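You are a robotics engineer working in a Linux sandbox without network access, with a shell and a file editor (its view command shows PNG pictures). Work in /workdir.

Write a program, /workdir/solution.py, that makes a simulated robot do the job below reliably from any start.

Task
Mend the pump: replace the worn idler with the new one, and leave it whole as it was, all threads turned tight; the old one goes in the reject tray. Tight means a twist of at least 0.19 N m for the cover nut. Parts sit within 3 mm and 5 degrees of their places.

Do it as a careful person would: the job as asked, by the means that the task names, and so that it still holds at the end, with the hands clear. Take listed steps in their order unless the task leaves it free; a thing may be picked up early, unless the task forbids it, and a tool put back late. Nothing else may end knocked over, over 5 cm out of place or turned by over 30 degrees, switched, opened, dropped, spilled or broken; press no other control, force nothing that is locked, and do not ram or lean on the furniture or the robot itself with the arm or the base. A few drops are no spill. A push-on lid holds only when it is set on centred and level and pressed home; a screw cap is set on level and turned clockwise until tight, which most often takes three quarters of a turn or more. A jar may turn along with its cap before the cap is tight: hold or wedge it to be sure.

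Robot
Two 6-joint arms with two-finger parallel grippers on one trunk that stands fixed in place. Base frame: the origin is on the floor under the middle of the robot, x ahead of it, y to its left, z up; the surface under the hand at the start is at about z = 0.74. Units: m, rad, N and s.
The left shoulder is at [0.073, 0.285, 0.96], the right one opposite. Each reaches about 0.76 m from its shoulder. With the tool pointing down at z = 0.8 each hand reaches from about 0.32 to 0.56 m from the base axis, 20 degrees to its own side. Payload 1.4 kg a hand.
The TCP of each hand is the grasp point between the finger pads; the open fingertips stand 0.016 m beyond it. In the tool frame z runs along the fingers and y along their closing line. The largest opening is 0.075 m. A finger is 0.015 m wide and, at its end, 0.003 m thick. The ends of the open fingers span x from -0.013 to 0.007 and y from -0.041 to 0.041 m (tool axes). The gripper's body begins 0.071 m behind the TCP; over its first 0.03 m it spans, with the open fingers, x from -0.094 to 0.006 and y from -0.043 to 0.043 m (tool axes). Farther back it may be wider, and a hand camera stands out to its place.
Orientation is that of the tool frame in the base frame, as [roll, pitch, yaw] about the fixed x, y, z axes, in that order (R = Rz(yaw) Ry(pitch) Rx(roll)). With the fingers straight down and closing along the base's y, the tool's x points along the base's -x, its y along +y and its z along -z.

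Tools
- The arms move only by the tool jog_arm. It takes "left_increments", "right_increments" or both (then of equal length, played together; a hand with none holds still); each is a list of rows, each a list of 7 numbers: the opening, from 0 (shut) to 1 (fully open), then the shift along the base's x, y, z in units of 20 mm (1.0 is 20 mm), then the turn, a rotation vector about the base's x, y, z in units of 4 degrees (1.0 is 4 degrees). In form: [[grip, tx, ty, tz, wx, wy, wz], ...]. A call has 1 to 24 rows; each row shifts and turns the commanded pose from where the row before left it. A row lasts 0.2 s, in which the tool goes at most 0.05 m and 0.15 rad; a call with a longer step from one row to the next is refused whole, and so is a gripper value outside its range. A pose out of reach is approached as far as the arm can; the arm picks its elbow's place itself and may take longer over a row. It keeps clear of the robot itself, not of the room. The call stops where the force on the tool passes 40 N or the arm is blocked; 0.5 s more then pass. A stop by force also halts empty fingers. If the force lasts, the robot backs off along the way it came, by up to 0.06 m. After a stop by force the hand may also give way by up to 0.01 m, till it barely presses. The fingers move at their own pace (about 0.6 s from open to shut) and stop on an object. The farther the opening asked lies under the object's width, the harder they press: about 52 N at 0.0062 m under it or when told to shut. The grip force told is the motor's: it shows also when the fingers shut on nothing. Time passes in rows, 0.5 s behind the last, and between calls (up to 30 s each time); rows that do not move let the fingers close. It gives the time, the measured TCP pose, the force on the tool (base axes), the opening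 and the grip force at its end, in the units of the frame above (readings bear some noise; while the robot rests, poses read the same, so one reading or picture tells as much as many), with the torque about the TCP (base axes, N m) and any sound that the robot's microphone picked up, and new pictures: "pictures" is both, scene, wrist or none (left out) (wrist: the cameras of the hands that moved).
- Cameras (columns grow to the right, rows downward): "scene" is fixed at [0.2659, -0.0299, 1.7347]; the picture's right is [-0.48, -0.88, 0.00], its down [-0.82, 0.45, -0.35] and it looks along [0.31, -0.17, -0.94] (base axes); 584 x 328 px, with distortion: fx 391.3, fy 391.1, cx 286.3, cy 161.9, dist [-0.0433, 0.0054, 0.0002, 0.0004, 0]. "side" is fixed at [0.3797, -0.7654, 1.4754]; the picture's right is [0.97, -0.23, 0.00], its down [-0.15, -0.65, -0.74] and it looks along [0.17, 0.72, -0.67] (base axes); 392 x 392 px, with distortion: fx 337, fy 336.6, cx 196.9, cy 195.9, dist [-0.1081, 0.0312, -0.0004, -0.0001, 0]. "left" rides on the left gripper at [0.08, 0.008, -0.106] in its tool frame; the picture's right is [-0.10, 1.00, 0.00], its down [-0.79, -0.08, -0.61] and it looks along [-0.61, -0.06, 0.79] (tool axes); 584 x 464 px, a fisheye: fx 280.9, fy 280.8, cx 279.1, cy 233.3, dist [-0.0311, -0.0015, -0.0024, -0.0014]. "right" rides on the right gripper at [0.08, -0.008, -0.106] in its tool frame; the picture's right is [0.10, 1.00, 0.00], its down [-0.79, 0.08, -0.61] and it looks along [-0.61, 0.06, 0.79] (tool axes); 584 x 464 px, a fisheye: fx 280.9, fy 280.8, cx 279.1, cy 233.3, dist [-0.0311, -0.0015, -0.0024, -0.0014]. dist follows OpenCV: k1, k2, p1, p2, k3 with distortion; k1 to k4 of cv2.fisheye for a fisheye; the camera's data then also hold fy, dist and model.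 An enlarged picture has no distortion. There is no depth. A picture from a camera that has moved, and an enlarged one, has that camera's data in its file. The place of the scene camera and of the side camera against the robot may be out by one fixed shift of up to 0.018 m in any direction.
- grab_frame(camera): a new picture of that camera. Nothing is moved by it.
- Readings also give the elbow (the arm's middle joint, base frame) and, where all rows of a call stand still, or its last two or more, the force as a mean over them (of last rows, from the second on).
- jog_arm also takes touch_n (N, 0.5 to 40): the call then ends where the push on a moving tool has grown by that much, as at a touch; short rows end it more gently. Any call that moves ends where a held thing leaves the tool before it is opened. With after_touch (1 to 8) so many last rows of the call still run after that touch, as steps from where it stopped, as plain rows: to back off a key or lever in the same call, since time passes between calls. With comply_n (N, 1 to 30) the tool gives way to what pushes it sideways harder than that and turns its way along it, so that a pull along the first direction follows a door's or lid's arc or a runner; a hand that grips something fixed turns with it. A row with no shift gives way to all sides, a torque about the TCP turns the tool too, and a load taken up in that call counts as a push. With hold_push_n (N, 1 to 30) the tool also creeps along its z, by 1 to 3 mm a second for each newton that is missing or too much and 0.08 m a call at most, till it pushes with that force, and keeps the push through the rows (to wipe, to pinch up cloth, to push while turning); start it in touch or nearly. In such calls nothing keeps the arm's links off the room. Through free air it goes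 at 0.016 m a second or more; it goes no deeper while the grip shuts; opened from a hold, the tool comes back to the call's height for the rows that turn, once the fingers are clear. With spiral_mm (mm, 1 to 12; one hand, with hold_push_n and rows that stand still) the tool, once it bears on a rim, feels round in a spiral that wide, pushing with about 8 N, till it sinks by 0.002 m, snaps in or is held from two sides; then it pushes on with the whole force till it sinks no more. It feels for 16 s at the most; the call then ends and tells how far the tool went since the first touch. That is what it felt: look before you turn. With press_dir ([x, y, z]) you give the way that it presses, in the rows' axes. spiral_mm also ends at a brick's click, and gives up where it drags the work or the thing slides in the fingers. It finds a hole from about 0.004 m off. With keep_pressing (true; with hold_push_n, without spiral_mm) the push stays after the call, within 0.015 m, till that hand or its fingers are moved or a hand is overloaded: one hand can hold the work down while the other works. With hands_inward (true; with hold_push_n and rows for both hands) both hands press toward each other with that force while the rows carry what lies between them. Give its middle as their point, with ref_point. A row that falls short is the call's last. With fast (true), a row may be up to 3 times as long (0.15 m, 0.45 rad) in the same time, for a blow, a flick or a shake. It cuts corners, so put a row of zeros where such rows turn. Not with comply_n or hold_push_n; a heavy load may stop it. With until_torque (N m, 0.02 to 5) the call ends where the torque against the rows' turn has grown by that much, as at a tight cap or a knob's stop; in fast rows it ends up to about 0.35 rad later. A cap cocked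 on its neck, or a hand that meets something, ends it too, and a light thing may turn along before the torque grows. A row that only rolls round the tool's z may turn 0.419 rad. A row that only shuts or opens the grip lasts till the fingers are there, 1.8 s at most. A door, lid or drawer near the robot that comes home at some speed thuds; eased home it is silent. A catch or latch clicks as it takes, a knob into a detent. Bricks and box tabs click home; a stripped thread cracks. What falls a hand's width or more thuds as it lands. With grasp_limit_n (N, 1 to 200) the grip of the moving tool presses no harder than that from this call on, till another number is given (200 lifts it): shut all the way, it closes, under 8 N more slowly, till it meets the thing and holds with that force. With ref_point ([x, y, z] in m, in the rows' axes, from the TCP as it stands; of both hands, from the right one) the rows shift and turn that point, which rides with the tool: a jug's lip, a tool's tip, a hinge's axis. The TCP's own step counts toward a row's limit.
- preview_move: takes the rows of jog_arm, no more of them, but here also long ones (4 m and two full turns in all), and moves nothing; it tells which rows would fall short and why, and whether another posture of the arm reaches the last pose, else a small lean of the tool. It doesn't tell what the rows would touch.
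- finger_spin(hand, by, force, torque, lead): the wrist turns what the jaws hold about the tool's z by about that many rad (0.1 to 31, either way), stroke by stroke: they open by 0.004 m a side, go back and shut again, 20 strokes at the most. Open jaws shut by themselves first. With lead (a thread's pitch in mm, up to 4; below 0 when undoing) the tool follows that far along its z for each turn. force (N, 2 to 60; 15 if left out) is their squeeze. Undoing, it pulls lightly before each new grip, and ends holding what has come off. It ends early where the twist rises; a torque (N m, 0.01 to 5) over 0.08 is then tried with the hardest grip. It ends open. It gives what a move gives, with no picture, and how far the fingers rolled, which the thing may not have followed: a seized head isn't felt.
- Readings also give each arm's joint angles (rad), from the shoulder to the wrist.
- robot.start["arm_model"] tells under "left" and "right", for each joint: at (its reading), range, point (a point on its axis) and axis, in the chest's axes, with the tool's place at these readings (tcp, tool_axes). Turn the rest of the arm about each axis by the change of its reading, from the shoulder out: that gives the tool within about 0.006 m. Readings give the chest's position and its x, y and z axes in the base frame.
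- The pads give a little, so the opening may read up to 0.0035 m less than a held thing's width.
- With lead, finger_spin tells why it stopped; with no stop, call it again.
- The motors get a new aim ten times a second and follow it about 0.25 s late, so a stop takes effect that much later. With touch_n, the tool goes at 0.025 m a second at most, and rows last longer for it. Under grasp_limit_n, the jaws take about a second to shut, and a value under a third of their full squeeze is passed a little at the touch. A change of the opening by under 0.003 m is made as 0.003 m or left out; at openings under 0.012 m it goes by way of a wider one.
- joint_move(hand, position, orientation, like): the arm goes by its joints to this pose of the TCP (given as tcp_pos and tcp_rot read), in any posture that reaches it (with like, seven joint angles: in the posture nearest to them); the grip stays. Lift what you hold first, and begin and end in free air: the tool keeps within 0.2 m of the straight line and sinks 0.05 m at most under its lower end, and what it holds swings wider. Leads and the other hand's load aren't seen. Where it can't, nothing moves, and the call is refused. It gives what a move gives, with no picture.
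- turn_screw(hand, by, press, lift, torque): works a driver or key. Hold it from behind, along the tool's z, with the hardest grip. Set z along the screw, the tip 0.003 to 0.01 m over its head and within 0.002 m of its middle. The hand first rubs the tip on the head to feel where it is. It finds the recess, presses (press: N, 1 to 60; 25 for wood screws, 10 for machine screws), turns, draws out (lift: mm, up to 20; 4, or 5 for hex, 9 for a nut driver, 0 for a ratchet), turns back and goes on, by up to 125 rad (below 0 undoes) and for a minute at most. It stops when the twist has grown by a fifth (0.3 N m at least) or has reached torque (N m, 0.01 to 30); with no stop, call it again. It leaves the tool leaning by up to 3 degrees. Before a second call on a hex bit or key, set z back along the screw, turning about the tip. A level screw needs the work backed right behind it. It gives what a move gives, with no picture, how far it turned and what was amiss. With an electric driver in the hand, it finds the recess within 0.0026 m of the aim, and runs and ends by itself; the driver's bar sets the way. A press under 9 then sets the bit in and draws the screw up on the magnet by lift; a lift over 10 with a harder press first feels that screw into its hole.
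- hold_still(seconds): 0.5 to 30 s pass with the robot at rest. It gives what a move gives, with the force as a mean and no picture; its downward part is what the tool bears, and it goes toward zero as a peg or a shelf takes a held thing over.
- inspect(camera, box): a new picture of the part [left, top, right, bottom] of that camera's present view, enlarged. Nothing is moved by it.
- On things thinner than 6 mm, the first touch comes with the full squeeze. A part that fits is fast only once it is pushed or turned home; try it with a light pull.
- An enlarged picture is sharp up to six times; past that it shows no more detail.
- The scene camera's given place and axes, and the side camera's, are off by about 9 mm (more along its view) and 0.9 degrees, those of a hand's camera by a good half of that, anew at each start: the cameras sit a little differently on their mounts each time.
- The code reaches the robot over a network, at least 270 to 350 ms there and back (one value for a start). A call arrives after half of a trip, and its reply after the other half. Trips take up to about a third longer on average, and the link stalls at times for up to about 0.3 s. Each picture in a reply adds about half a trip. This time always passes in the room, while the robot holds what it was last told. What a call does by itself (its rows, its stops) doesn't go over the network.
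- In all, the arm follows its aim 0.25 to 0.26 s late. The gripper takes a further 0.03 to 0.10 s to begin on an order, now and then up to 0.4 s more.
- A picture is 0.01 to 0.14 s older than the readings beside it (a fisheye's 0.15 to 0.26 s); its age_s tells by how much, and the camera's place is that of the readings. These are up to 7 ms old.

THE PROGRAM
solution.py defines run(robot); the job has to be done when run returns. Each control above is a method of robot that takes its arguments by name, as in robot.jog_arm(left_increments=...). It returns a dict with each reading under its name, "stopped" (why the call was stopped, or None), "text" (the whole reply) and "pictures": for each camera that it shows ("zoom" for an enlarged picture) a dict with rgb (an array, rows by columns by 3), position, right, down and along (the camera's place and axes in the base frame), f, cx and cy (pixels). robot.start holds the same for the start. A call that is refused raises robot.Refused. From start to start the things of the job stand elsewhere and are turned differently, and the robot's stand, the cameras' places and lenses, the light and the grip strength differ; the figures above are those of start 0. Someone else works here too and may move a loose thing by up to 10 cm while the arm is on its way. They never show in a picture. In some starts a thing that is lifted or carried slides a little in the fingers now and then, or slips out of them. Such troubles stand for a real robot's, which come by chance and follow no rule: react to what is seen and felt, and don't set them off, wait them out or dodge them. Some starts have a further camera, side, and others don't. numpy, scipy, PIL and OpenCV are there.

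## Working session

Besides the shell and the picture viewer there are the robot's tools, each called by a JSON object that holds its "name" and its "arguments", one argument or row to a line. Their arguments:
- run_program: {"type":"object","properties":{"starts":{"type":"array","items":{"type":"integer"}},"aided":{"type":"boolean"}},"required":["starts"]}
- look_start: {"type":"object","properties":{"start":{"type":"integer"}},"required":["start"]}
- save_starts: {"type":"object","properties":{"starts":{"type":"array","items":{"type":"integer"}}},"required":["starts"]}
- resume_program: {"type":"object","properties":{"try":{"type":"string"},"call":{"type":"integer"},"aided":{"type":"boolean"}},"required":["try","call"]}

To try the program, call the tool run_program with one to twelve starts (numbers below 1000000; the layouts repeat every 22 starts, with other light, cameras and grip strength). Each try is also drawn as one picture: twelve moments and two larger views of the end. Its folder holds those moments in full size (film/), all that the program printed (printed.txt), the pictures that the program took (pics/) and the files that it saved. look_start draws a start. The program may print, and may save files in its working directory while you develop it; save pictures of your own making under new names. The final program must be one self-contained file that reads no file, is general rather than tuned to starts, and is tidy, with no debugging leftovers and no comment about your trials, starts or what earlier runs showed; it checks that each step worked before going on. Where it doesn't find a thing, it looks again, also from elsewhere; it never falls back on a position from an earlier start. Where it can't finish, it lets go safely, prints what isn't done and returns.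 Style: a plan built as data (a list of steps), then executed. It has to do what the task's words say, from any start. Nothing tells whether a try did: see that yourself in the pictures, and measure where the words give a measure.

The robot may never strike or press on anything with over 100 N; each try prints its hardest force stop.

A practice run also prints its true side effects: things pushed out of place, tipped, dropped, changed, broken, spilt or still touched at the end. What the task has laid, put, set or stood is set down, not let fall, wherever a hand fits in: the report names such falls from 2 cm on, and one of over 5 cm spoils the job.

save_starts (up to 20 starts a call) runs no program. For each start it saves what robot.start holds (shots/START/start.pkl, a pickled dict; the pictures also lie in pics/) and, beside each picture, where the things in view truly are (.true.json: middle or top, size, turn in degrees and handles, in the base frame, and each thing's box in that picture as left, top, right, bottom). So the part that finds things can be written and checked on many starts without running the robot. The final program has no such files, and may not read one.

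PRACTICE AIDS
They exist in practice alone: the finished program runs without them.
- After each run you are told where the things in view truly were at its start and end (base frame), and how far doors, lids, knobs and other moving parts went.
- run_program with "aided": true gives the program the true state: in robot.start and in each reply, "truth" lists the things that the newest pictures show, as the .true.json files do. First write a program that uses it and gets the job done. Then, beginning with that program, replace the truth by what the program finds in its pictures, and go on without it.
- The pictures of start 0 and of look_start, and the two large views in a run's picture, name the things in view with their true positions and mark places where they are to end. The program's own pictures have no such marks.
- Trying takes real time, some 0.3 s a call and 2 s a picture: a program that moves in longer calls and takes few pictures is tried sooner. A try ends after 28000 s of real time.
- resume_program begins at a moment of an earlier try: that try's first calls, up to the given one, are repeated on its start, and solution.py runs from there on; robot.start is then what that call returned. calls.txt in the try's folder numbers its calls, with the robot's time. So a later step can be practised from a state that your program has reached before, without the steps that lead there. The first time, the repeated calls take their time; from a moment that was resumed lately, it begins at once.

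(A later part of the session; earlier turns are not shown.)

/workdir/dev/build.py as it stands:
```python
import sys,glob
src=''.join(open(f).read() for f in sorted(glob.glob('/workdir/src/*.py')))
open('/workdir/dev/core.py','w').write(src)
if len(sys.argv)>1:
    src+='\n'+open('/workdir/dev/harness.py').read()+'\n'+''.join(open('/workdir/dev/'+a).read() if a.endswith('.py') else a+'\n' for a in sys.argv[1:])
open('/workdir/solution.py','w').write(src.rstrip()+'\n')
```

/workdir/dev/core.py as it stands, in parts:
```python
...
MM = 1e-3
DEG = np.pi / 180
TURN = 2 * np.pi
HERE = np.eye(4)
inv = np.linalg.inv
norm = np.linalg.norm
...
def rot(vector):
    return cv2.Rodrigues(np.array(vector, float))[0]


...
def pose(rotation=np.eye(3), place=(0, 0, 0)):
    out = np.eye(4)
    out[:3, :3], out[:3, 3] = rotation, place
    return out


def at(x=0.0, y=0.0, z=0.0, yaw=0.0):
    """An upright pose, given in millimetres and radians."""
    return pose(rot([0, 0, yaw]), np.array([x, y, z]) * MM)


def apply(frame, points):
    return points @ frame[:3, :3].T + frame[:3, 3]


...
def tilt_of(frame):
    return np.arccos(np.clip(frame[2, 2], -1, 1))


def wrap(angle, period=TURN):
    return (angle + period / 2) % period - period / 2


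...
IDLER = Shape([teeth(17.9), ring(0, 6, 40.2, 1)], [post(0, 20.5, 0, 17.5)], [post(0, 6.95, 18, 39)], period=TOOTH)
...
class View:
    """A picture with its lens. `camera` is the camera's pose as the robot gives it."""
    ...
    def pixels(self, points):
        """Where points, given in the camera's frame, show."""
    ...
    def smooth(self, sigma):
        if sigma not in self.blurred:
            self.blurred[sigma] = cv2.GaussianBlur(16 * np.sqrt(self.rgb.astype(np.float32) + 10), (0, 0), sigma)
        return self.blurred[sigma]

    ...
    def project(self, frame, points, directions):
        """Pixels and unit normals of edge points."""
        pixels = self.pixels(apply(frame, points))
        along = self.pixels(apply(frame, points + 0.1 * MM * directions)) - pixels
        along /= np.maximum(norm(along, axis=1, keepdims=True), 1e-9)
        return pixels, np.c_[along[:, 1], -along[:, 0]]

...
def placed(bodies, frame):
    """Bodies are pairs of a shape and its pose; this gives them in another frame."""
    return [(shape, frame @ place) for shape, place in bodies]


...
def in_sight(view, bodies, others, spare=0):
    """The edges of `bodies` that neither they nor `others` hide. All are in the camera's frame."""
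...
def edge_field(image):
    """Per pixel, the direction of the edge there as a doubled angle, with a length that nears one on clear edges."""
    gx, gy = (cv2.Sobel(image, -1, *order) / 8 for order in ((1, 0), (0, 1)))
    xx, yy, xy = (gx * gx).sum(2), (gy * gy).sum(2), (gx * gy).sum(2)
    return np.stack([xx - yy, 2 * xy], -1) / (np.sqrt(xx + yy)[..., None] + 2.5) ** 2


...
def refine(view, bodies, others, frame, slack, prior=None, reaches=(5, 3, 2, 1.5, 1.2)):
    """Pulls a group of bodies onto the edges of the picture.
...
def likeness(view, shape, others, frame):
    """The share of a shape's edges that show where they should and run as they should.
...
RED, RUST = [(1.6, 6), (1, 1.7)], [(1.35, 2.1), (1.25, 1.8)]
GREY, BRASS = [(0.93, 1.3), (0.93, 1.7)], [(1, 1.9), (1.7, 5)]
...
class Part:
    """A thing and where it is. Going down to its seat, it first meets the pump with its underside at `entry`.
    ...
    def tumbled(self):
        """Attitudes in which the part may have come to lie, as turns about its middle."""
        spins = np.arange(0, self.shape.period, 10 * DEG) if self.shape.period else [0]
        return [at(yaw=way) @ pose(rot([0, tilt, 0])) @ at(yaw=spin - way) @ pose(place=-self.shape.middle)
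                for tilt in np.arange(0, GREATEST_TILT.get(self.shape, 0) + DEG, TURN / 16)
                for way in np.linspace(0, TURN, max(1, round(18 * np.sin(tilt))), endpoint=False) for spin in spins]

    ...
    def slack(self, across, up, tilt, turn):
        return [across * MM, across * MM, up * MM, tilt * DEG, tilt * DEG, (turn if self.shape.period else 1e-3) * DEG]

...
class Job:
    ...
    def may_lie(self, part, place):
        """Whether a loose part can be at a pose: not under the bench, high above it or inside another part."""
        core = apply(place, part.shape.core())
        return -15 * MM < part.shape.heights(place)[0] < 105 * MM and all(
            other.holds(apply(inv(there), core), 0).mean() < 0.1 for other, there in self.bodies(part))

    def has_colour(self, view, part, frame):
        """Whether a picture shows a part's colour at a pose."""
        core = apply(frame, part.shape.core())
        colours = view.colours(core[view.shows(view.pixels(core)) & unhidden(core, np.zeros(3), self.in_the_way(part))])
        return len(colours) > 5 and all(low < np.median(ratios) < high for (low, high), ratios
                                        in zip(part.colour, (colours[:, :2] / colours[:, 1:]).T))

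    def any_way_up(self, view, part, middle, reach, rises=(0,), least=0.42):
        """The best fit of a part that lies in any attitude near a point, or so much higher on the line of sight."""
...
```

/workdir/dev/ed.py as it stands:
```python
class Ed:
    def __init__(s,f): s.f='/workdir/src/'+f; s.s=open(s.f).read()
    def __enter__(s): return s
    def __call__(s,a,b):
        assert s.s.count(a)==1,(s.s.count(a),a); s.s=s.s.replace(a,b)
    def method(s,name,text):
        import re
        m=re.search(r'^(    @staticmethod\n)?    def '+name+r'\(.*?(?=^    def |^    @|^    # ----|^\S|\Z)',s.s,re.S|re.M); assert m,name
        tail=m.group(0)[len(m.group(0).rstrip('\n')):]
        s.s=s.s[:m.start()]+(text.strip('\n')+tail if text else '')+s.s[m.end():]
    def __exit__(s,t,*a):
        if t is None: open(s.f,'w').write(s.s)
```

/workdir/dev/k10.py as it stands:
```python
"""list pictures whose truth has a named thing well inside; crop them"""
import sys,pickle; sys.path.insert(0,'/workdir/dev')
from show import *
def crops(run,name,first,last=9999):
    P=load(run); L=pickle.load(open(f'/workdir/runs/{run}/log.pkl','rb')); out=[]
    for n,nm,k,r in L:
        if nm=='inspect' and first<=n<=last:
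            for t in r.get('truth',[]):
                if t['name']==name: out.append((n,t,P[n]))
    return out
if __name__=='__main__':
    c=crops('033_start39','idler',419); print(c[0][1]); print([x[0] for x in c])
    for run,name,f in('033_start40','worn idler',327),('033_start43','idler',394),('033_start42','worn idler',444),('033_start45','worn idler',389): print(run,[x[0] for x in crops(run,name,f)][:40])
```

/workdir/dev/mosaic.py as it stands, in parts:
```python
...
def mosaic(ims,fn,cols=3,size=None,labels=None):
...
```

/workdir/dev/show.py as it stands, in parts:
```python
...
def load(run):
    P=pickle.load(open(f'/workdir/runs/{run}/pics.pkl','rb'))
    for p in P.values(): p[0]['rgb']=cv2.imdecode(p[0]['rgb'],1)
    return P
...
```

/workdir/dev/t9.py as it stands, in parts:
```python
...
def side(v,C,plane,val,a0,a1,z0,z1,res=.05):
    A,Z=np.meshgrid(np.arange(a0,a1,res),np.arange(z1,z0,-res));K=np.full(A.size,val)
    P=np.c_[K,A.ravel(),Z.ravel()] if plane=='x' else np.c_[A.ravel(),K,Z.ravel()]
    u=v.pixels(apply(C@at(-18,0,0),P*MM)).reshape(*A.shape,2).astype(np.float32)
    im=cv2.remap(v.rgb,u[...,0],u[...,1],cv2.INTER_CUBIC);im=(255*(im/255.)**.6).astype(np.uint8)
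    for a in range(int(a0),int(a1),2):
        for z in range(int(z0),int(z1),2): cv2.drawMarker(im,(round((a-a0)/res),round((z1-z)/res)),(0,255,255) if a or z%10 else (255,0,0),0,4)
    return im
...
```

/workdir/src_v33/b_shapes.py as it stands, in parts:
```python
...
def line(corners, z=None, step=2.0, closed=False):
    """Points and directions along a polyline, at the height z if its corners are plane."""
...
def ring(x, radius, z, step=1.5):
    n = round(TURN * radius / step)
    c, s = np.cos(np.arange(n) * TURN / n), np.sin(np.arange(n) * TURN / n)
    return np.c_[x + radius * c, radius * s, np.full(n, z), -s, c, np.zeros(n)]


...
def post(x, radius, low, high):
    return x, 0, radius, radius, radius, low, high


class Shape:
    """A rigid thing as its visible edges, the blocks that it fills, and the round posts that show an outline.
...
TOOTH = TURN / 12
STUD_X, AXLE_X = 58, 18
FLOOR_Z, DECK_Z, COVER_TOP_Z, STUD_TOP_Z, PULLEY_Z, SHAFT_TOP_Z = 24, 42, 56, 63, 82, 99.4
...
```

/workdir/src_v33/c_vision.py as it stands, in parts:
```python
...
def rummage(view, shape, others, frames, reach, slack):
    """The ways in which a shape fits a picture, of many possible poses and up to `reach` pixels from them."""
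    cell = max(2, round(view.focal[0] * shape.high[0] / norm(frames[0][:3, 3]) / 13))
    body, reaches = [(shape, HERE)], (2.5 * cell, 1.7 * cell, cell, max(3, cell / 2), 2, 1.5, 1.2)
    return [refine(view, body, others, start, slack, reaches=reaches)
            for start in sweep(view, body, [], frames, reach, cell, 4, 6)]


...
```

View /workdir/dev/m1.png

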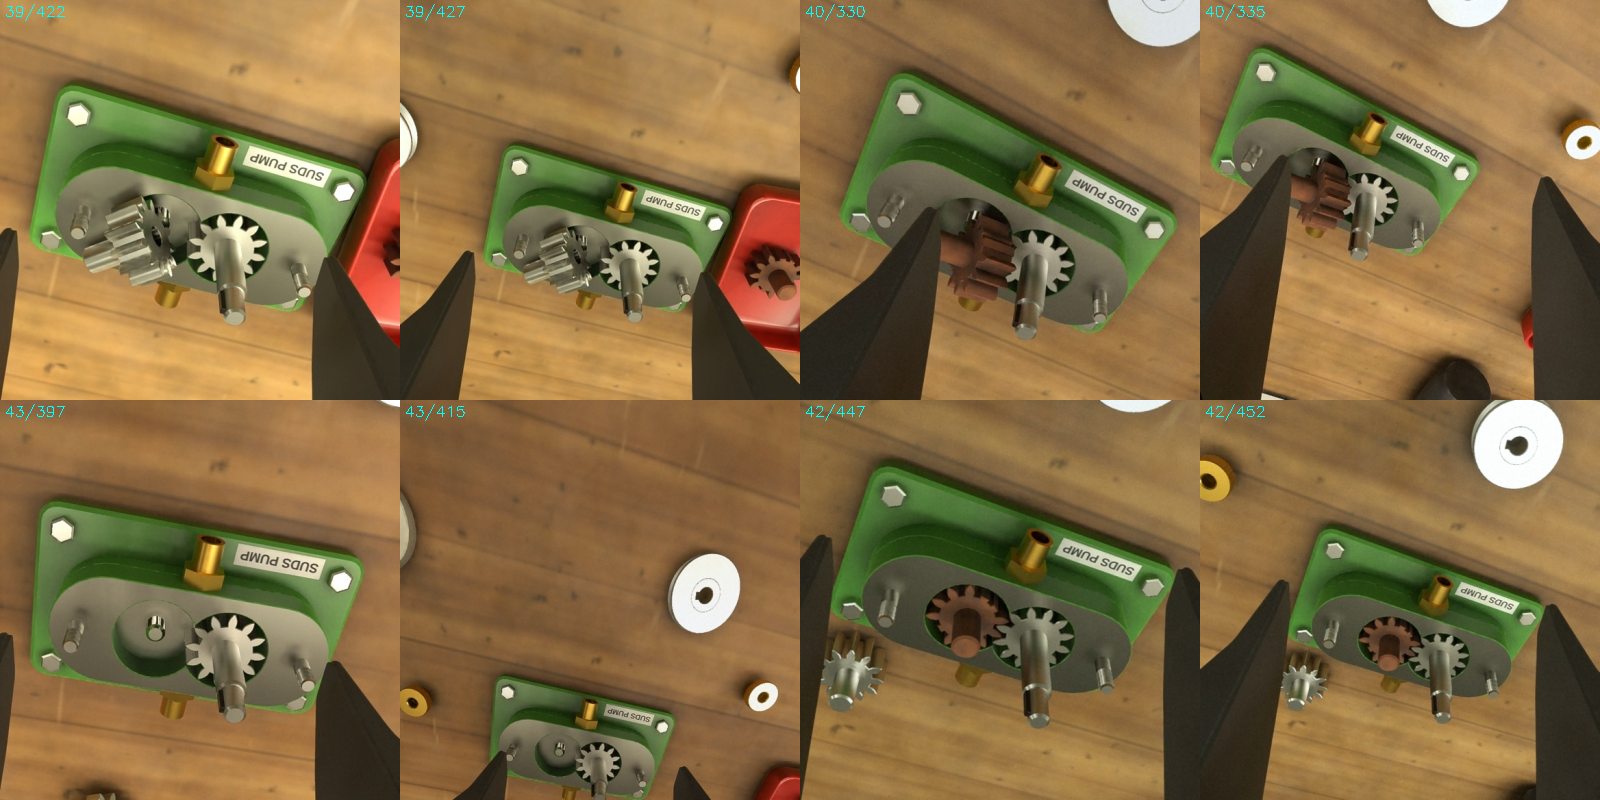

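```bash
cd /workdir/dev && cat > p1.py <<'E'
from ed import Ed
with Ed('b_shapes.py') as e:
    e('''def teeth(z):
    flank = np.array([(13.9, 1.72), (15.5, 2.04), (17.3, 2.05), (19.2, 1.15), (20.8, 0.2)])
    tooth = np.vstack([flank * [1, -1], flank[::-1]])
''','''TOOTH = TURN / 12
FLANK = np.array([(13.9, 1.72), (15.5, 2.04), (17.3, 2.05), (19.2, 1.15), (20.8, 0.2)])


def teeth(z):
    tooth = np.vstack([FLANK * [1, -1], FLANK[::-1]])
''')
    e('''TOOTH = TURN / 12
STUD_X''','STUD_X')
    e('''class Hand(Shape):''','''class Idler(Shape):
    """A gear with a stub on top. Its ridges and its underside count only where it is seen from the side or below."""

    def __init__(self):
        super().__init__([teeth(17.9), ring(0, 6, 40.2, 1)], [post(0, 20.5, 0, 17.5)], [post(0, 6.95, 18, 39)], TOOTH)
        ridges = [line(np.array([(20.8, 0, 0), (20.8, 0, 18)]) @ rot([0, 0, k * TOOTH]), step=1) for k in range(12)]
        self.side = np.vstack([teeth(0), ring(0, 4.2, 0), *ridges])

    def outline(self, eye):
        points, directions = super().outline(eye)
        if eye[2] > 0.5 * norm(eye):
            return points, directions
        return np.vstack([points, self.side[:, :3] * MM]), np.vstack([directions, self.side[:, 3:]])

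    def holds(self, points, margin):
        inside = super().holds(points, margin)
        x, y, _ = points[inside].T / MM
        radius, angle = np.hypot(x, y), wrap(np.arctan2(y, x), TOOTH)
        inside[inside] = abs(radius * angle) < np.interp(radius, *FLANK.T, left=np.inf) + margin / MM
        return inside


class Hand(Shape):''')
    e('''IDLER = Shape([teeth(17.9), ring(0, 6, 40.2, 1)], [post(0, 20.5, 0, 17.5)], [post(0, 6.95, 18, 39)], period=TOOTH)''','IDLER = Idler()')
E
python3 p1.py && python3 build.py && cat > h20.py <<'E'
from k10 import *
import time,os
np.set_printoptions(precision=1,suppress=True,linewidth=200)
CASES=[('033_start39','idler','new idler',419,(0.47,-0.2)),('033_start40','worn idler','worn idler',327,(0.47,-0.15)),('033_start43','idler','new idler',394,(0.47,-0.25))]
def make():
    out=[]
    for run,tn,name,first,pump in CASES:
        last=None;seen=[]
        P=load(run); L={n:r for n,nm,k,r in pickle.load(open(f'/workdir/runs/{run}/log.pkl','rb')) if nm=='inspect'}
        for n in L:
            if n<first: continue
            p,s=P[n]
            if s is None: continue
            t=[t for t in L[n].get('truth',[]) if t['name']==tn]
            if not t: continue
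            c=t[0]['centre']; mid=np.array([-(c[1]-pump[1]),c[0]-pump[0],c[2]-0.74])
            C=s['tool']@s['mount']; v=View(p); px=v.pixels(apply(inv(C),mid))
            inside=bool(((px>50)&(px<v.size-50)).all())
            key=np.r_[C[:3,3]*1000/15,px/80]
            if any(abs(key-k).max()<1 for k in seen): continue
            seen.append(key)
            B=[(n_,pl) for n_,(pl,_) in s['parts'].items() if pl is not None and n_!=name]
            out.append(dict(run=run,n=n,name=name,p=p,C=C,B=B,width=s['width'],mount=s['mount'],mid=mid,tilt=t[0]['tilt'],inside=inside))
    pickle.dump(out,open('idlers.pkl','wb'))
if __name__=='__main__':
    make(); D=pickle.load(open('idlers.pkl','rb')); print(len(D))
    I=[d for d in D if d['inside']]
    for d in I: print(d['run'],d['n'],d['mid']*1000,d['tilt'],d['C'][:3,3]*1000)
E
python3 h20.py; ls -la idlers.pkl
```

```text
259
033_start39 422 [35.  9. 51.] 97 [  56.6 -156.5  317.5]
033_start39 435 [35.  9. 51.] 97 [  19.1 -165.6  316.8]
033_start39 440 [35.  9. 51.] 97 [  19.1 -165.6  316.8]
033_start39 444 [35.  9. 51.] 97 [  19.1 -165.6  316.8]
033_start39 446 [35.  9. 51.] 97 [  19.1 -165.6  316.8]
033_start39 448 [35.  9. 51.] 97 [  19.1 -165.6  316.8]
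033_start39 454 [35.  9. 51.] 97 [  19.1 -165.6  316.8]
033_start39 457 [35.  9. 51.] 97 [ 76.1  43.1 279.8]
033_start39 462 [35.  9. 51.] 97 [ 76.1  43.1 279.8]
033_start39 471 [35.  9. 51.] 97 [ -28.  -185.5  315.1]
033_start39 479 [35.  9. 51.] 97 [ -28.  -185.5  315.1]
033_start39 483 [35.  9. 51.] 97 [ -28.  -185.5  315.1]
033_start39 484 [35.  9. 51.] 97 [ -28.  -185.5  315.1]
033_start39 491 [35.  9. 51.] 97 [ -28.  -185.5  315.1]
033_start39 552 [35.  9. 51.] 97 [ 147.1 -152.8  311.6]
033_start39 574 [35.  9. 51.] 97 [ 141.7 -153.7  312. ]
033_start39 579 [35.  9. 51.] 97 [ 141.7 -153.7  312. ]
033_start39 589 [35.  9. 51.] 97 [ 78.1  37.8 281.1]
033_start39 592 [35.  9. 51.] 97 [ 78.1  37.8 281.1]
033_start39 594 [35.  9. 51.] 97 [ 78.1  37.8 281.1]
033_start39 598 [35.  9. 51.] 97 [-89.9 -13.9 279.3]
033_start39 604 [35.  9. 51.] 97 [-89.9 -13.9 279.3]
033_start40 330 [19.  4. 56.] 70 [  43.3 -164.4  311.4]
033_start40 335 [19.  4. 56.] 70 [  43.2 -164.4  311.4]
033_start40 336 [19.  4. 56.] 70 [  43.2 -164.4  311.4]
033_start40 338 [19.  4. 56.] 70 [  43.2 -164.4  311.4]
033_start40 339 [19.  4. 56.] 70 [  43.2 -164.4  311.4]
033_start40 342 [19.  4. 56.] 70 [  43.2 -164.4  311.4]
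033_start40 346 [19.  4. 56.] 70 [  43.2 -164.4  311.4]
033_start40 353 [19.  4. 56.] 70 [ 68.  42. 278.]
033_start40 358 [19.  4. 56.] 70 [ 68.  42. 278.]
033_start40 359 [19.  4. 56.] 70 [ 68.  42. 278.]
033_start40 372 [19.  4. 56.] 70 [ -69.7 -256.2  314.5]
033_start40 429 [19.  4. 56.] 70 [ 64.   46.7 275.9]
033_start40 436 [19.  4. 56.] 70 [-80.3 -22.9 273.4]
033_start40 443 [19.  4. 56.] 70 [-80.3 -22.9 273.4]
033_start40 445 [19.  4. 56.] 70 [-80.3 -22.9 273.4]
033_start40 449 [19.  4. 56.] 70 [  85.8 -149.1  314.8]
033_start40 457 [19.  4. 56.] 70 [  85.8 -149.1  314.8]
033_start40 460 [19.  4. 56.] 70 [  85.8 -149.1  314.8]
033_start40 464 [19.  4. 56.] 70 [ 229.5 -159.4  317.5]
033_start40 472 [19.  4. 56.] 70 [ 229.5 -159.4  317.5]
033_start40 476 [19.  4. 56.] 70 [ -35.5 -219.8  307.7]
033_start40 483 [19.  4. 56.] 70 [ -35.5 -219.8  307.7]
033_start40 490 [19.  4. 56.] 70 [ -35.5 -219.8  307.7]
033_start40 494 [19.  4. 56.] 70 [ 159.5 -143.2  315.4]
033_start40 501 [19.  4. 56.] 70 [ 159.5 -143.2  315.4]
033_start40 504 [19.  4. 56.] 70 [ 159.5 -143.2  315.4]
033_start40 508 [19.  4. 56.] 70 [  18.6 -178.   314.1]
033_start40 515 [19.  4. 56.] 70 [  18.6 -178.   314.1]
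033_start40 517 [19.  4. 56.] 70 [  18.6 -178.   314.1]
033_start40 528 [19.  4. 56.] 70 [ 317.3 -198.   315.2]
033_start40 533 [19.  4. 56.] 70 [ 317.3 -198.   315.2]
033_start43 413 [ 34. 161.  16.] 123 [  23.7 -134.2  309.8]
033_start43 419 [ 34. 161.  16.] 123 [  23.7 -134.2  309.8]
033_start43 422 [ 34. 161.  16.] 123 [  23.7 -134.2  309.8]
033_start43 435 [ 34. 161.  16.] 123 [ 73.6  31.6 280.1]
033_start43 440 [ 34. 161.  16.] 123 [  34.2 -160.7  175.8]
033_start43 447 [ 34. 161.  16.] 123 [  39.2 -134.3  312.6]
033_start43 470 [ 34. 161.  16.] 123 [  12.8 -136.9  310.3]
033_start43 471 [ 34. 161.  16.] 123 [  12.8 -136.9  310.3]
033_start43 492 [ 34. 161.  16.] 123 [ 71.   29.7 277.6]
033_start43 503 [ 34. 161.  16.] 123 [  39.5 -134.6  312.2]
-rw-r--r-- 1 agent agent 265191325 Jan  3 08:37 idlers.pkl
```

```bash
cd /workdir/dev && cat > h21.py <<'E'
from h20 import *
import core
class J(Job):
    def __init__(s,d):
        class A: pass
        s.arm=A(); s.arm.camera=d['C']; s.B=[(SH[n],pl) for n,pl in d['B']]
        s.O=placed(s.B,inv(d['C']))+[(Hand(d['width']),inv(d['mount']))]
    def bodies(s,*b): return s.B
    def in_the_way(s,*b): return s.O
def crop(d,v,frames,others):
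    im=v.rgb.copy(); c=v.pixels(apply(inv(d['C']),d['mid'])); r=0.036*v.focal[0]/apply(inv(d['C']),d['mid'])[2]; S=260; k=S/2/r
    im=cv2.warpAffine(im,np.array([[k,0,S/2-k*c[0]],[0,k,S/2-k*c[1]]]),(S,S),flags=cv2.INTER_CUBIC)
    for f in frames:
        for x,y in (v.pixels(in_sight(v,[(IDLER,f)],others)[0])-c)*k+S/2:
            if 0<=x<S-1 and 0<=y<S-1: im[int(round(y)),int(round(x))]=(0,255,255)
    return im
PICK={39:(422,440,457,479,574,598),40:(335,353,372,436,457,464,494,528),43:(413,419,435,440)}
def picked(): return [d for d in pickle.load(open('idlers.pkl','rb')) if d['n'] in PICK[int(d['run'][-2:])]]
def one(d):
    job=J(d); v=View(d['p']); part=Part('i',IDLER,RUST if 'worn' in d['name'] else GREY); t=time.process_time()
    eye=d['C'][:3,3]; mid=eye+(d['mid']-eye)*(0.0195-eye[2])/(d['mid'][2]-eye[2])+[0.02,-0.02,0]
    m=job.any_way_up(v,part,mid,0.07,np.array([0,28,56,84] if norm(mid)<0.12 else [0])*MM,0.2)
    W=d['C']@m.frame
    print(d['run'][-2:],d['n'],f'{m.support:.2f}/{m.count} like{likeness(v,IDLER,job.O,m.frame) if m.count else 0:.2f}','err',(apply(W,IDLER.middle)-d['mid'])*1e3,f'tilt{tilt_of(W)/DEG:.0f}/{d["tilt"]} way {np.arctan2(W[1,2],W[0,2])/DEG:.0f} {time.process_time()-t:.0f}s',flush=True)
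    return crop(d,v,[m.frame] if m.count else [],job.O),W
if __name__=='__main__':
    from multiprocessing import Pool
    cv2.setNumThreads(1)
    D=picked(); R=Pool(2).map(one,D,1)
    mosaic([r[0] for r in R],'m1.png',6,None,[d['n'] for d in D]); pickle.dump([r[1] for r in R],open('h21.pkl','wb'))
E
OMP_NUM_THREADS=1 timeout 570 python3 h21.py
```

```text
39 422 0.00/0 like0.00 err [  18.5 -154.7  250.6] tilt145/97 way 106 4s
39 440 0.00/0 like0.00 err [ -20.7 -164.1  250. ] tilt144/97 way 115 5s
39 479 0.00/0 like0.00 err [ -69.6 -185.3  248.2] tilt144/97 way 126 4s
39 457 0.55/299 like0.32 err [-0.2  0.2  6. ] tilt109/97 way 44 4s
39 574 0.61/342 like0.35 err [ -3.5 -30.8  26.9] tilt89/97 way -140 4s
39 598 0.00/0 like0.00 err [-113.2  -20.7  212.9] tilt142/97 way 11 4s
40 335 0.00/0 like0.00 err [  18.4 -159.   239.3] tilt145/70 way 122 4s
40 353 0.00/0 like0.00 err [ 39.1  31.2 206.6] tilt142/70 way -146 5s
40 372 0.00/0 like0.00 err [ -98.4 -254.3  242.6] tilt144/70 way 149 4s
40 436 0.00/0 like0.00 err [-87.8 -23.4 202. ] tilt142/70 way 17 4s
40 457 0.00/0 like0.00 err [  63.1 -142.7  242.7] tilt146/70 way 110 5s
40 464 0.00/0 like0.00 err [ 212.  -152.5  245.4] tilt145/70 way 82 5s
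40 494 0.00/0 like0.00 err [ 139.4 -136.1  243.4] tilt145/70 way 96 4s
43 413 0.00/0 like0.00 err [ -12.9 -284.6  277.6] tilt146/123 way 104 1s
40 528 0.00/0 like0.00 err [ 303.9 -192.3  243.3] tilt145/70 way 60 4s
43 419 0.00/0 like0.00 err [ -12.9 -284.6  277.6] tilt146/123 way 104 1s
43 435 0.00/0 like0.00 err [  28.6 -134.1  248.7] tilt142/123 way -157 3s
43 440 0.56/74 like0.24 err [-2.3  7.7  5.1] tilt65/123 way -99 2s
```

View /workdir/dev/m1.png

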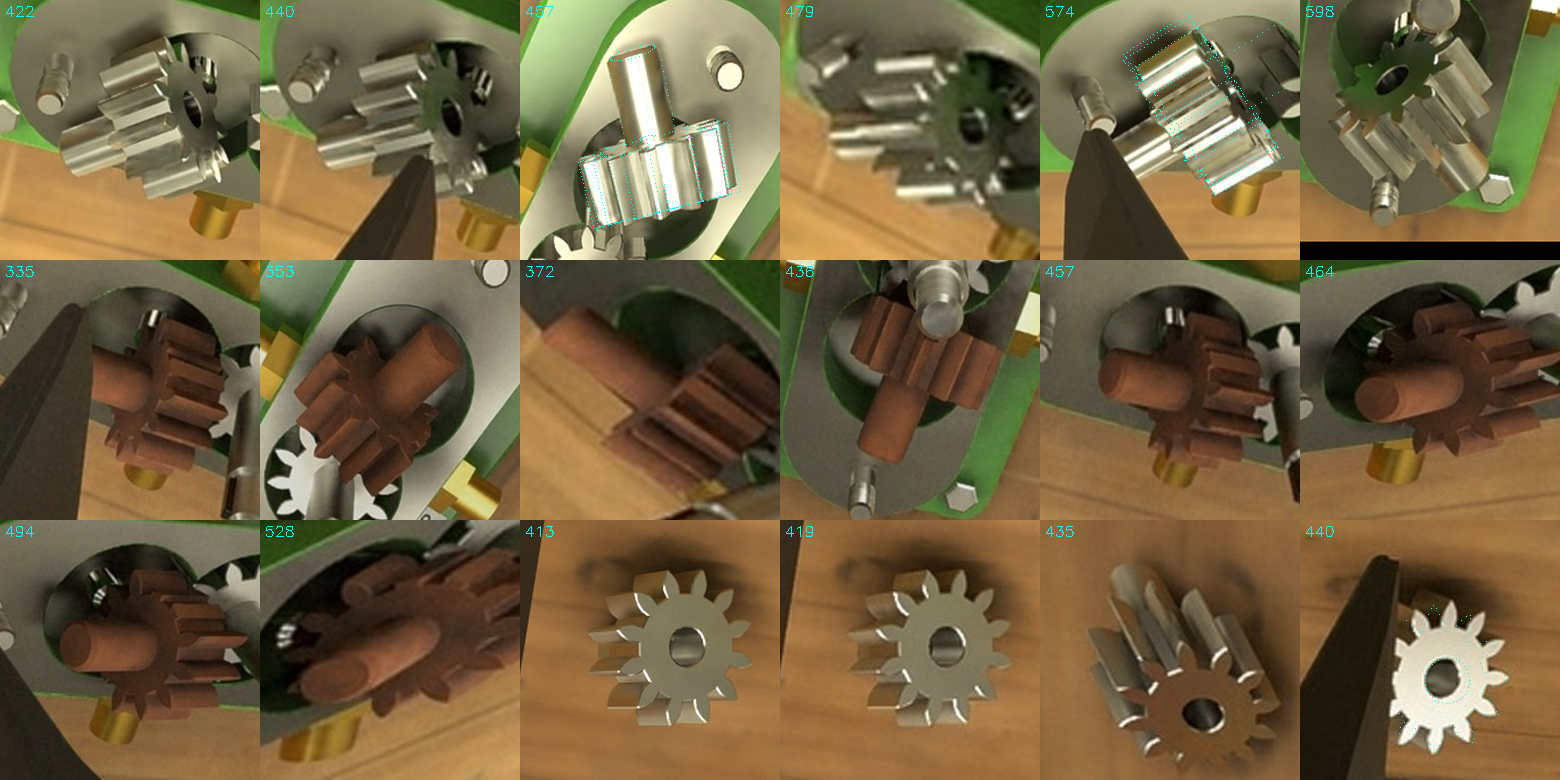

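```bash
cd /workdir/dev && cat > h22.py <<'E'
from h21 import *
from scipy.optimize import minimize
def score(W,V,sigma):
    s=0
    for d,v,O,F in V:
        p,q=in_sight(v,[(IDLER,inv(d['C'])@W)],O[-1:])
        if len(p)<20: continue
        px,n=v.project(HERE,p,q); f=cv2.remap(F[sigma],px[None,:,0].astype(np.float32),px[None,:,1].astype(np.float32),cv2.INTER_LINEAR)[0]
        s+=(f[:,0]*(n[:,0]**2-n[:,1]**2)+f[:,1]*2*n[:,0]*n[:,1]).mean()
    return s/len(V)
def fit(D):
    V=[]
    for d in D:
        v=View(d['p']); e=edge_field(v.smooth(1.0)); V.append((d,v,J(d).O,{s:cv2.GaussianBlur(e,(0,0),s) for s in(0.8,2.5)}))
    mid,tilt=D[0]['mid'],D[0]['tilt']*DEG
    def W(x): return pose(place=mid+x[:3]*MM)@at(yaw=x[3]*3*DEG)@pose(rot([0,tilt+x[5]*3*DEG,0]))@at(yaw=x[4]*3*DEG)@pose(place=-IDLER.middle)
    X=[np.array([0,0,0,w/3,s/3,0.]) for w in range(0,360,8) for s in range(0,30,5)]
    X=sorted(X,key=lambda x:-score(W(x),V,2.5))[:3]; R=[]
    for x in X:
        for sg in 2.5,0.8:
            r=minimize(lambda x:-score(W(x),V,sg),x,method='Nelder-Mead',options=dict(maxfev=250,initial_simplex=np.vstack([x,x+np.eye(6)*sg/2]))); x=r.x
        R.append((r.fun,x))
    print([(round(f,3),x*[1,1,1,3,3,3]) for f,x in R]); T=W(min(R,key=lambda r:r[0])[1]); ims=[]
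    for d,v,O,F in V:
        fr=inv(d['C'])@T; m=refine(v,[(IDLER,HERE)],O,fr,[2e-3]*3+[0.05]*3,reaches=(2,1.5,1.2))
        print(d['n'],f'{m.support:.2f}/{m.count} like {likeness(v,IDLER,O,m.frame):.2f}',J(d).has_colour(v,Part('i',IDLER,RUST if 'worn' in d['name'] else GREY),fr),J(d).may_lie(Part('i',IDLER),T))
        ims.append(crop(d,v,[m.frame],O))
    return T,ims
if __name__=='__main__':
    from multiprocessing import Pool
    cv2.setNumThreads(1); D=picked(); runs=sorted({d['run'] for d in D})
    R=Pool(2).map(fit,[[d for d in D if d['run']==r] for r in runs],1)
    pickle.dump({r:x[0] for r,x in zip(runs,R)},open('idler_true.pkl','wb'))
    mosaic(sum((x[1] for x in R),[]),'m1.png',6,None,[d['n'] for d in D])
E
OMP_NUM_THREADS=1 timeout 570 python3 h22.py
```

```text
[(np.float64(-0.208), array([-0.6,  0.2,  0.6, 44. , 26.6,  0.5])), (np.float64(-0.208), array([-0.6,  0.2,  0.6, 44. , 26.6,  0.5])), (np.float64(-0.151), array([-0.8,  0.3,  1.3, 41.7, 15.4,  2.7]))]
422 0.61/278 like 0.28 True False
440 0.70/252 like 0.18 True False
457 0.66/273 like 0.25 True False
479 0.77/331 like 0.12 True False
574 0.63/262 like 0.28 True False
598 0.67/276 like 0.31 True False
[(np.float64(-0.248), array([ -0.4,  -1.5,  -0.4, 352.9,   8.2,   0.9])), (np.float64(-0.248), array([ -0.4,  -1.5,  -0.4, 352.8,   8.3,   0.9])), (np.float64(-0.248), array([ -0.4,  -1.5,  -0.5, 352.8,   8.3,   0.8]))]
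335 0.68/253 like 0.24 True True
353 0.82/144 like 0.52 True True
372 0.66/285 like 0.10 True True
436 0.63/253 like 0.26 True True
457 0.76/130 like 0.43 True True
464 0.76/132 like 0.53 True True
494 0.74/127 like 0.49 True True
528 0.70/125 like 0.34 True True
[(np.float64(-0.229), array([-0.9,  0.4, -1.7, 57. , 11. ,  1.7])), (np.float64(-0.229), array([-1. ,  0.4, -1.6, 57.3, 11.3,  1.9])), (np.float64(-0.228), array([-0.7,  0.6, -1.6, 56.1, 10.9,  0.1]))]
413 0.49/277 like 0.48 True True
419 0.66/372 like 0.36 True True
435 0.62/348 like 0.26 True True
440 0.39/180 like 0.10 True True
```

View /workdir/dev/m1.png

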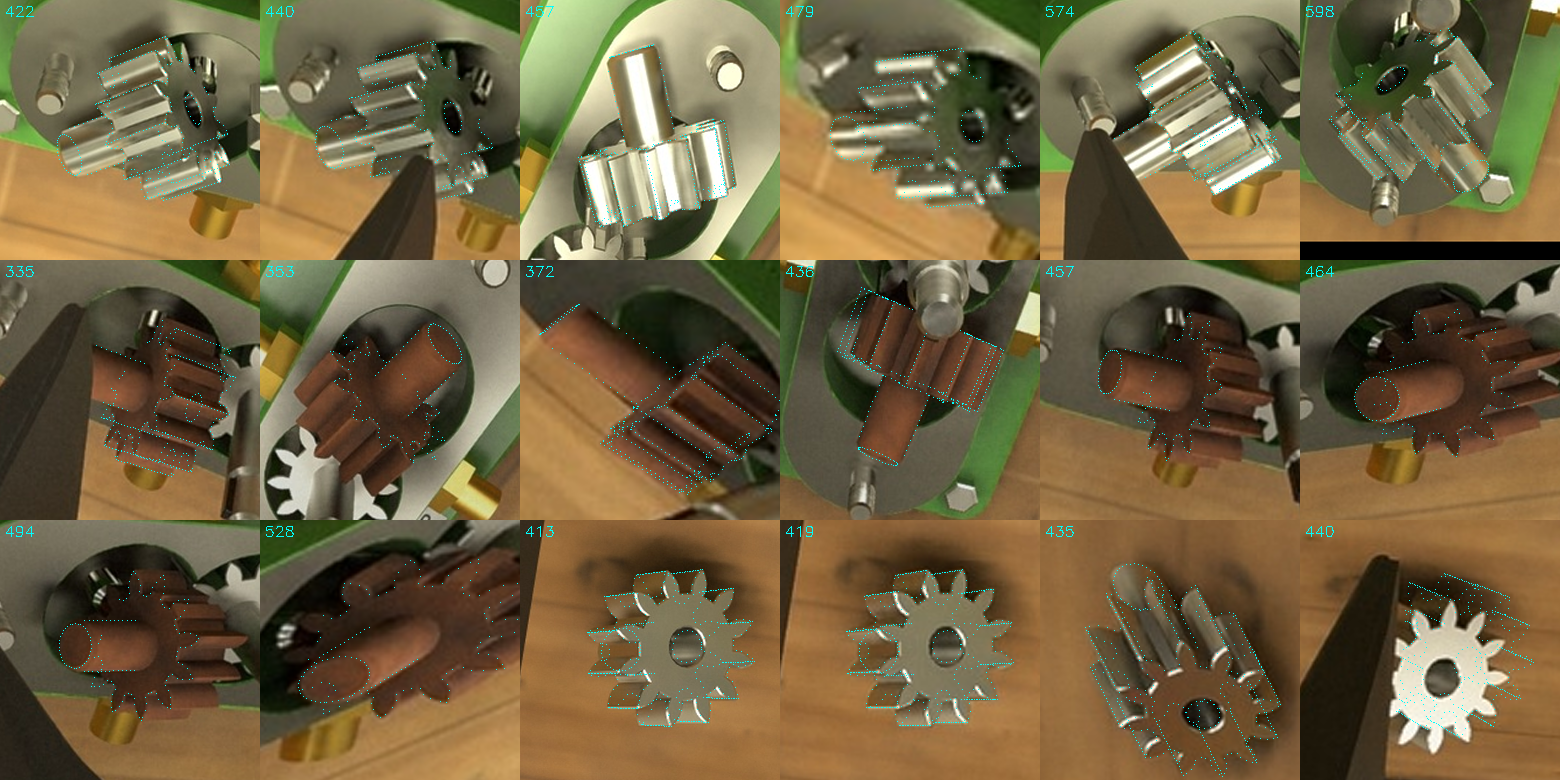

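```bash
cd /workdir/dev && python3 - <<'E'
from ed import Ed
with Ed('c_vision.py') as e:
    e("if type(body[0]) is Shape]","if type(body[0]) is not Hand]")
E
python3 build.py && OMP_NUM_THREADS=1 timeout 570 python3 h22.py
```

```text
[(np.float64(-0.342), array([-0.6,  0.1,  0.6, 44. , 26.1,  0.6])), (np.float64(-0.342), array([-0.6,  0.1,  0.6, 43.9, 25.9,  0.7])), (np.float64(-0.342), array([-0.6,  0.1,  0.6, 44. , 26.1,  0.6]))]
422 0.73/251 like 0.42 True False
440 0.81/231 like 0.29 True False
457 0.81/258 like 0.41 True False
479 0.82/268 like 0.15 True False
574 0.74/236 like 0.40 True False
598 0.73/239 like 0.42 True False
[(np.float64(-0.295), array([ -0.4,  -1.5,  -0.5, 353. ,   8.3,   0.9])), (np.float64(-0.295), array([ -0.4,  -1.5,  -0.5, 353. ,   8.3,   0.9])), (np.float64(-0.295), array([ -0.4,  -1.5,  -0.5, 352.9,   8.4,   0.9]))]
335 0.75/207 like 0.36 True True
353 0.85/145 like 0.60 True True
372 0.68/215 like 0.14 True True
436 0.76/238 like 0.41 True True
457 0.78/128 like 0.47 True True
464 0.76/124 like 0.56 True True
494 0.78/127 like 0.55 True True
528 0.73/122 like 0.37 True True
[(np.float64(-0.303), array([-0.9,  0.7, -1.4, 57.8, 12.2,  0.9])), (np.float64(-0.303), array([-1. ,  0.5, -1.3, 57.6, 11.9,  0.7])), (np.float64(-0.314), array([-0.5,  0.5, -1.2, 55.2, 10.7, -0.9]))]
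413 0.60/227 like 0.74 True True
419 0.89/335 like 0.52 True True
435 0.80/295 like 0.51 True True
440 0.46/137 like 0.10 True True
```

View /workdir/dev/m1.png

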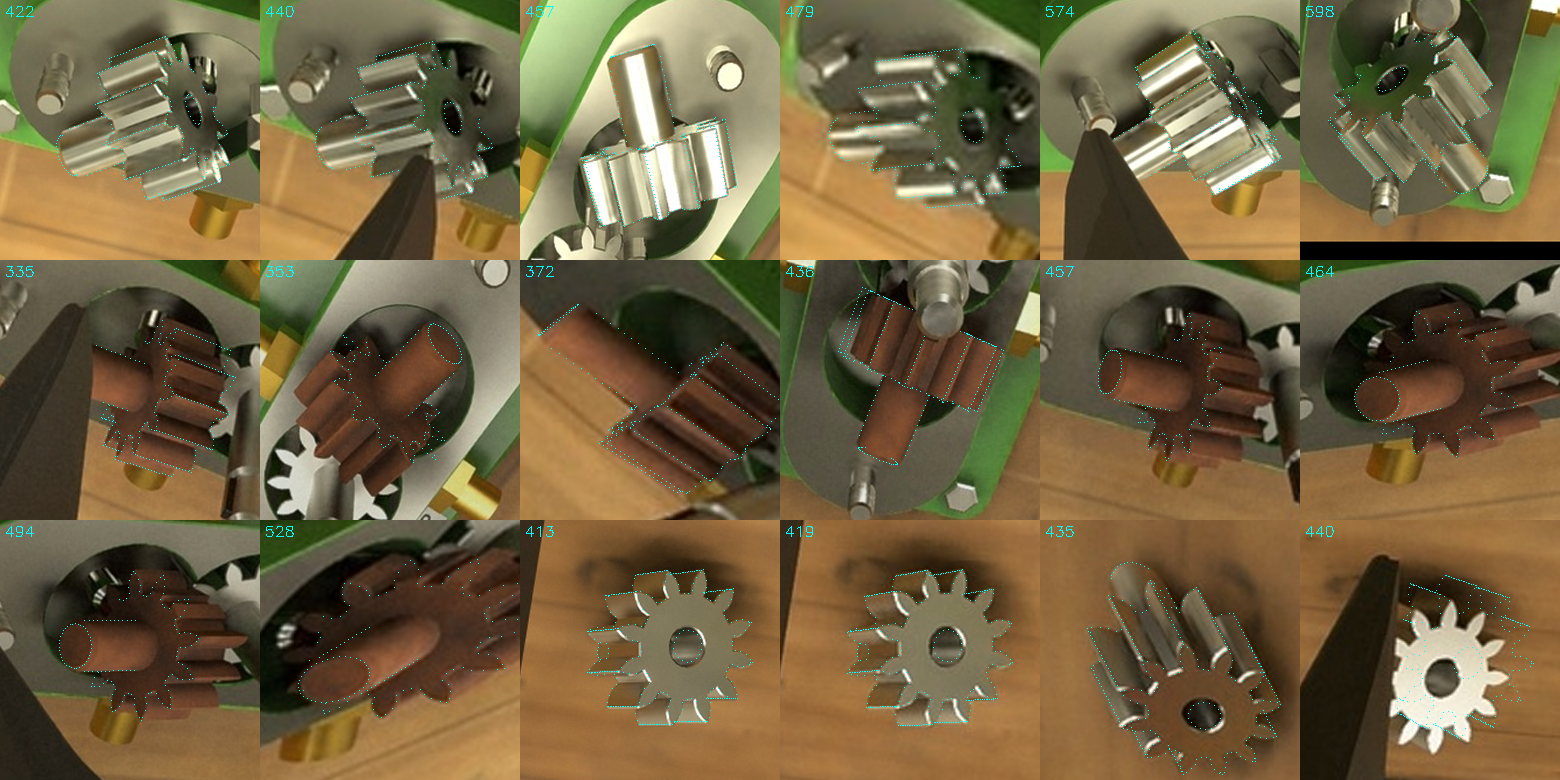

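```bash
cd /workdir/dev && python3 - <<'E'
from ed import Ed
with Ed('b_shapes.py') as e:
    e('''class Idler(Shape):''','''class Housing(Shape):
    """The pump's body, which is hollow where the idler goes."""

    def holds(self, points, margin):
        inside = super().holds(points, margin)
        x, y, z = points[inside].T / MM
        inside[inside] = (np.hypot(x - AXLE_X, y) > BORE - margin / MM) | (z < FLOOR_Z)
        return inside


class Idler(Shape):''')
    e("STUD_X, AXLE_X = 58, 18","STUD_X, AXLE_X, BORE = 58, 18, 21.76")
    e("BASE = Shape(","BASE = Housing(")
    e("ring(AXLE_X, 21.76, 42.1)","ring(AXLE_X, BORE, 42.1)")
    e("ring(-AXLE_X, 21.76, 42.1)","ring(-AXLE_X, BORE, 42.1)")
    e("ring(0, 4.2, 0)","ring(0, 5, 0, 1)")
    e("rot([0, 0, k * TOOTH]), step=1) for","rot([0, 0, k * TOOTH])) for")
with Ed('c_vision.py') as e:
    e("allowed = 0.3 * MM * view.focal[0] / frame[2, 3]","allowed = max(1, 0.3 * MM * view.focal[0] / frame[2, 3])")
E
python3 build.py && cat > h23.py <<'E'
from h21 import *
TRUE=pickle.load(open('idler_true.pkl','rb'))
def err(d,W):
    T=TRUE[d['run']]; a,b=apply(W,IDLER.middle),apply(T,IDLER.middle); u=b-d['C'][:3,3]; u/=norm(u)
    return norm(np.cross(a-b,u))*1e3,(a-b)@u*1e3,np.arccos(np.clip(W[:3,2]@T[:3,2],-1,1))/DEG
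def one(d):
    job=J(d); v=View(d['p']); part=Part('i',IDLER,RUST if 'worn' in d['name'] else GREY); t=time.process_time(); C=d['C']
    eye=C[:3,3]; mid=eye+(d['mid']-eye)*(0.0195-eye[2])/(d['mid'][2]-eye[2])+[0.02,-0.02,0]; sight=eye-mid
    frames=[inv(C)@pose(place=mid+sight*r*MM/sight[2])@a for r in ([0,28,56,84] if norm(mid)<0.12 else [0]) for a in part.tumbled()]
    M=rummage(v,IDLER,job.O,frames,0.07*v.focal[0]/norm(sight),part.slack(15,15,15,15))
    R=[(likeness(v,IDLER,job.O,m.frame),m,err(d,C@m.frame)) for m in M if m.count]
    good=[r for r in R if r[2][0]<8 and r[2][2]<15]; bad=[r for r in R if not(r[2][0]<8 and r[2][2]<15) and job.may_lie(part,C@r[1].frame) and job.has_colour(v,part,r[1].frame)]
    f=lambda rs:'-' if not rs else (lambda r:f'like{r[0]:.2f} {r[1].support:.2f}/{r[1].count} e{np.array(r[2])}')(max(rs,key=lambda r:r[0]))
    print(d['run'][-2:],d['n'],'near',sum(r[2][0]<12 for r in R),'GOOD',len(good),f(good),' BAD',f(bad),f'{time.process_time()-t:.0f}s',flush=True)
if __name__=='__main__':
    from multiprocessing import Pool
    cv2.setNumThreads(1); Pool(2).map(one,picked(),1)
E
OMP_NUM_THREADS=1 timeout 570 python3 h23.py
```

```text
39 422 near 0 GOOD 0 -  BAD like0.30 0.62/214 e[ 33.8 -54.5  54.6] 5s
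39 440 near 0 GOOD 0 -  BAD like0.31 0.41/130 e[ 23.5 -82.   68.2] 6s
39 457 near 2 GOOD 2 like0.45 0.75/206 e[0.1 2.1 0.5]  BAD like0.30 0.62/205 e[ 20.1 -42.2 135.2] 6s
39 479 near 2 GOOD 0 -  BAD like0.35 0.52/177 e[ 27.  -66.6  69.3] 5s
39 574 near 0 GOOD 0 -  BAD like0.33 0.65/230 e[ 20.2 -25.6  55.5] 6s
39 598 near 0 GOOD 0 -  BAD like0.15 0.23/70 e[ 80.8  28.4 131.6] 6s
40 335 near 0 GOOD 0 -  BAD - 5s
40 353 near 0 GOOD 0 -  BAD - 6s
40 372 near 6 GOOD 0 -  BAD like0.33 0.70/209 e[  2.9 -20.2  78.8] 5s
40 436 near 0 GOOD 0 -  BAD - 6s
40 457 near 1 GOOD 0 -  BAD - 6s
40 464 near 0 GOOD 0 -  BAD - 6s
40 494 near 0 GOOD 0 -  BAD - 5s
43 413 near 0 GOOD 0 -  BAD - 1s
43 419 near 0 GOOD 0 -  BAD - 1s
40 528 near 3 GOOD 0 -  BAD like0.23 0.49/176 e[  4.9 -37.8 104.2] 5s
43 435 near 6 GOOD 2 like0.64 0.76/226 e[ 0.1 -4.   1.8]  BAD like0.20 0.47/138 e[  5.  -15.4  85.2] 3s
43 440 near 0 GOOD 0 -  BAD - 3s
```

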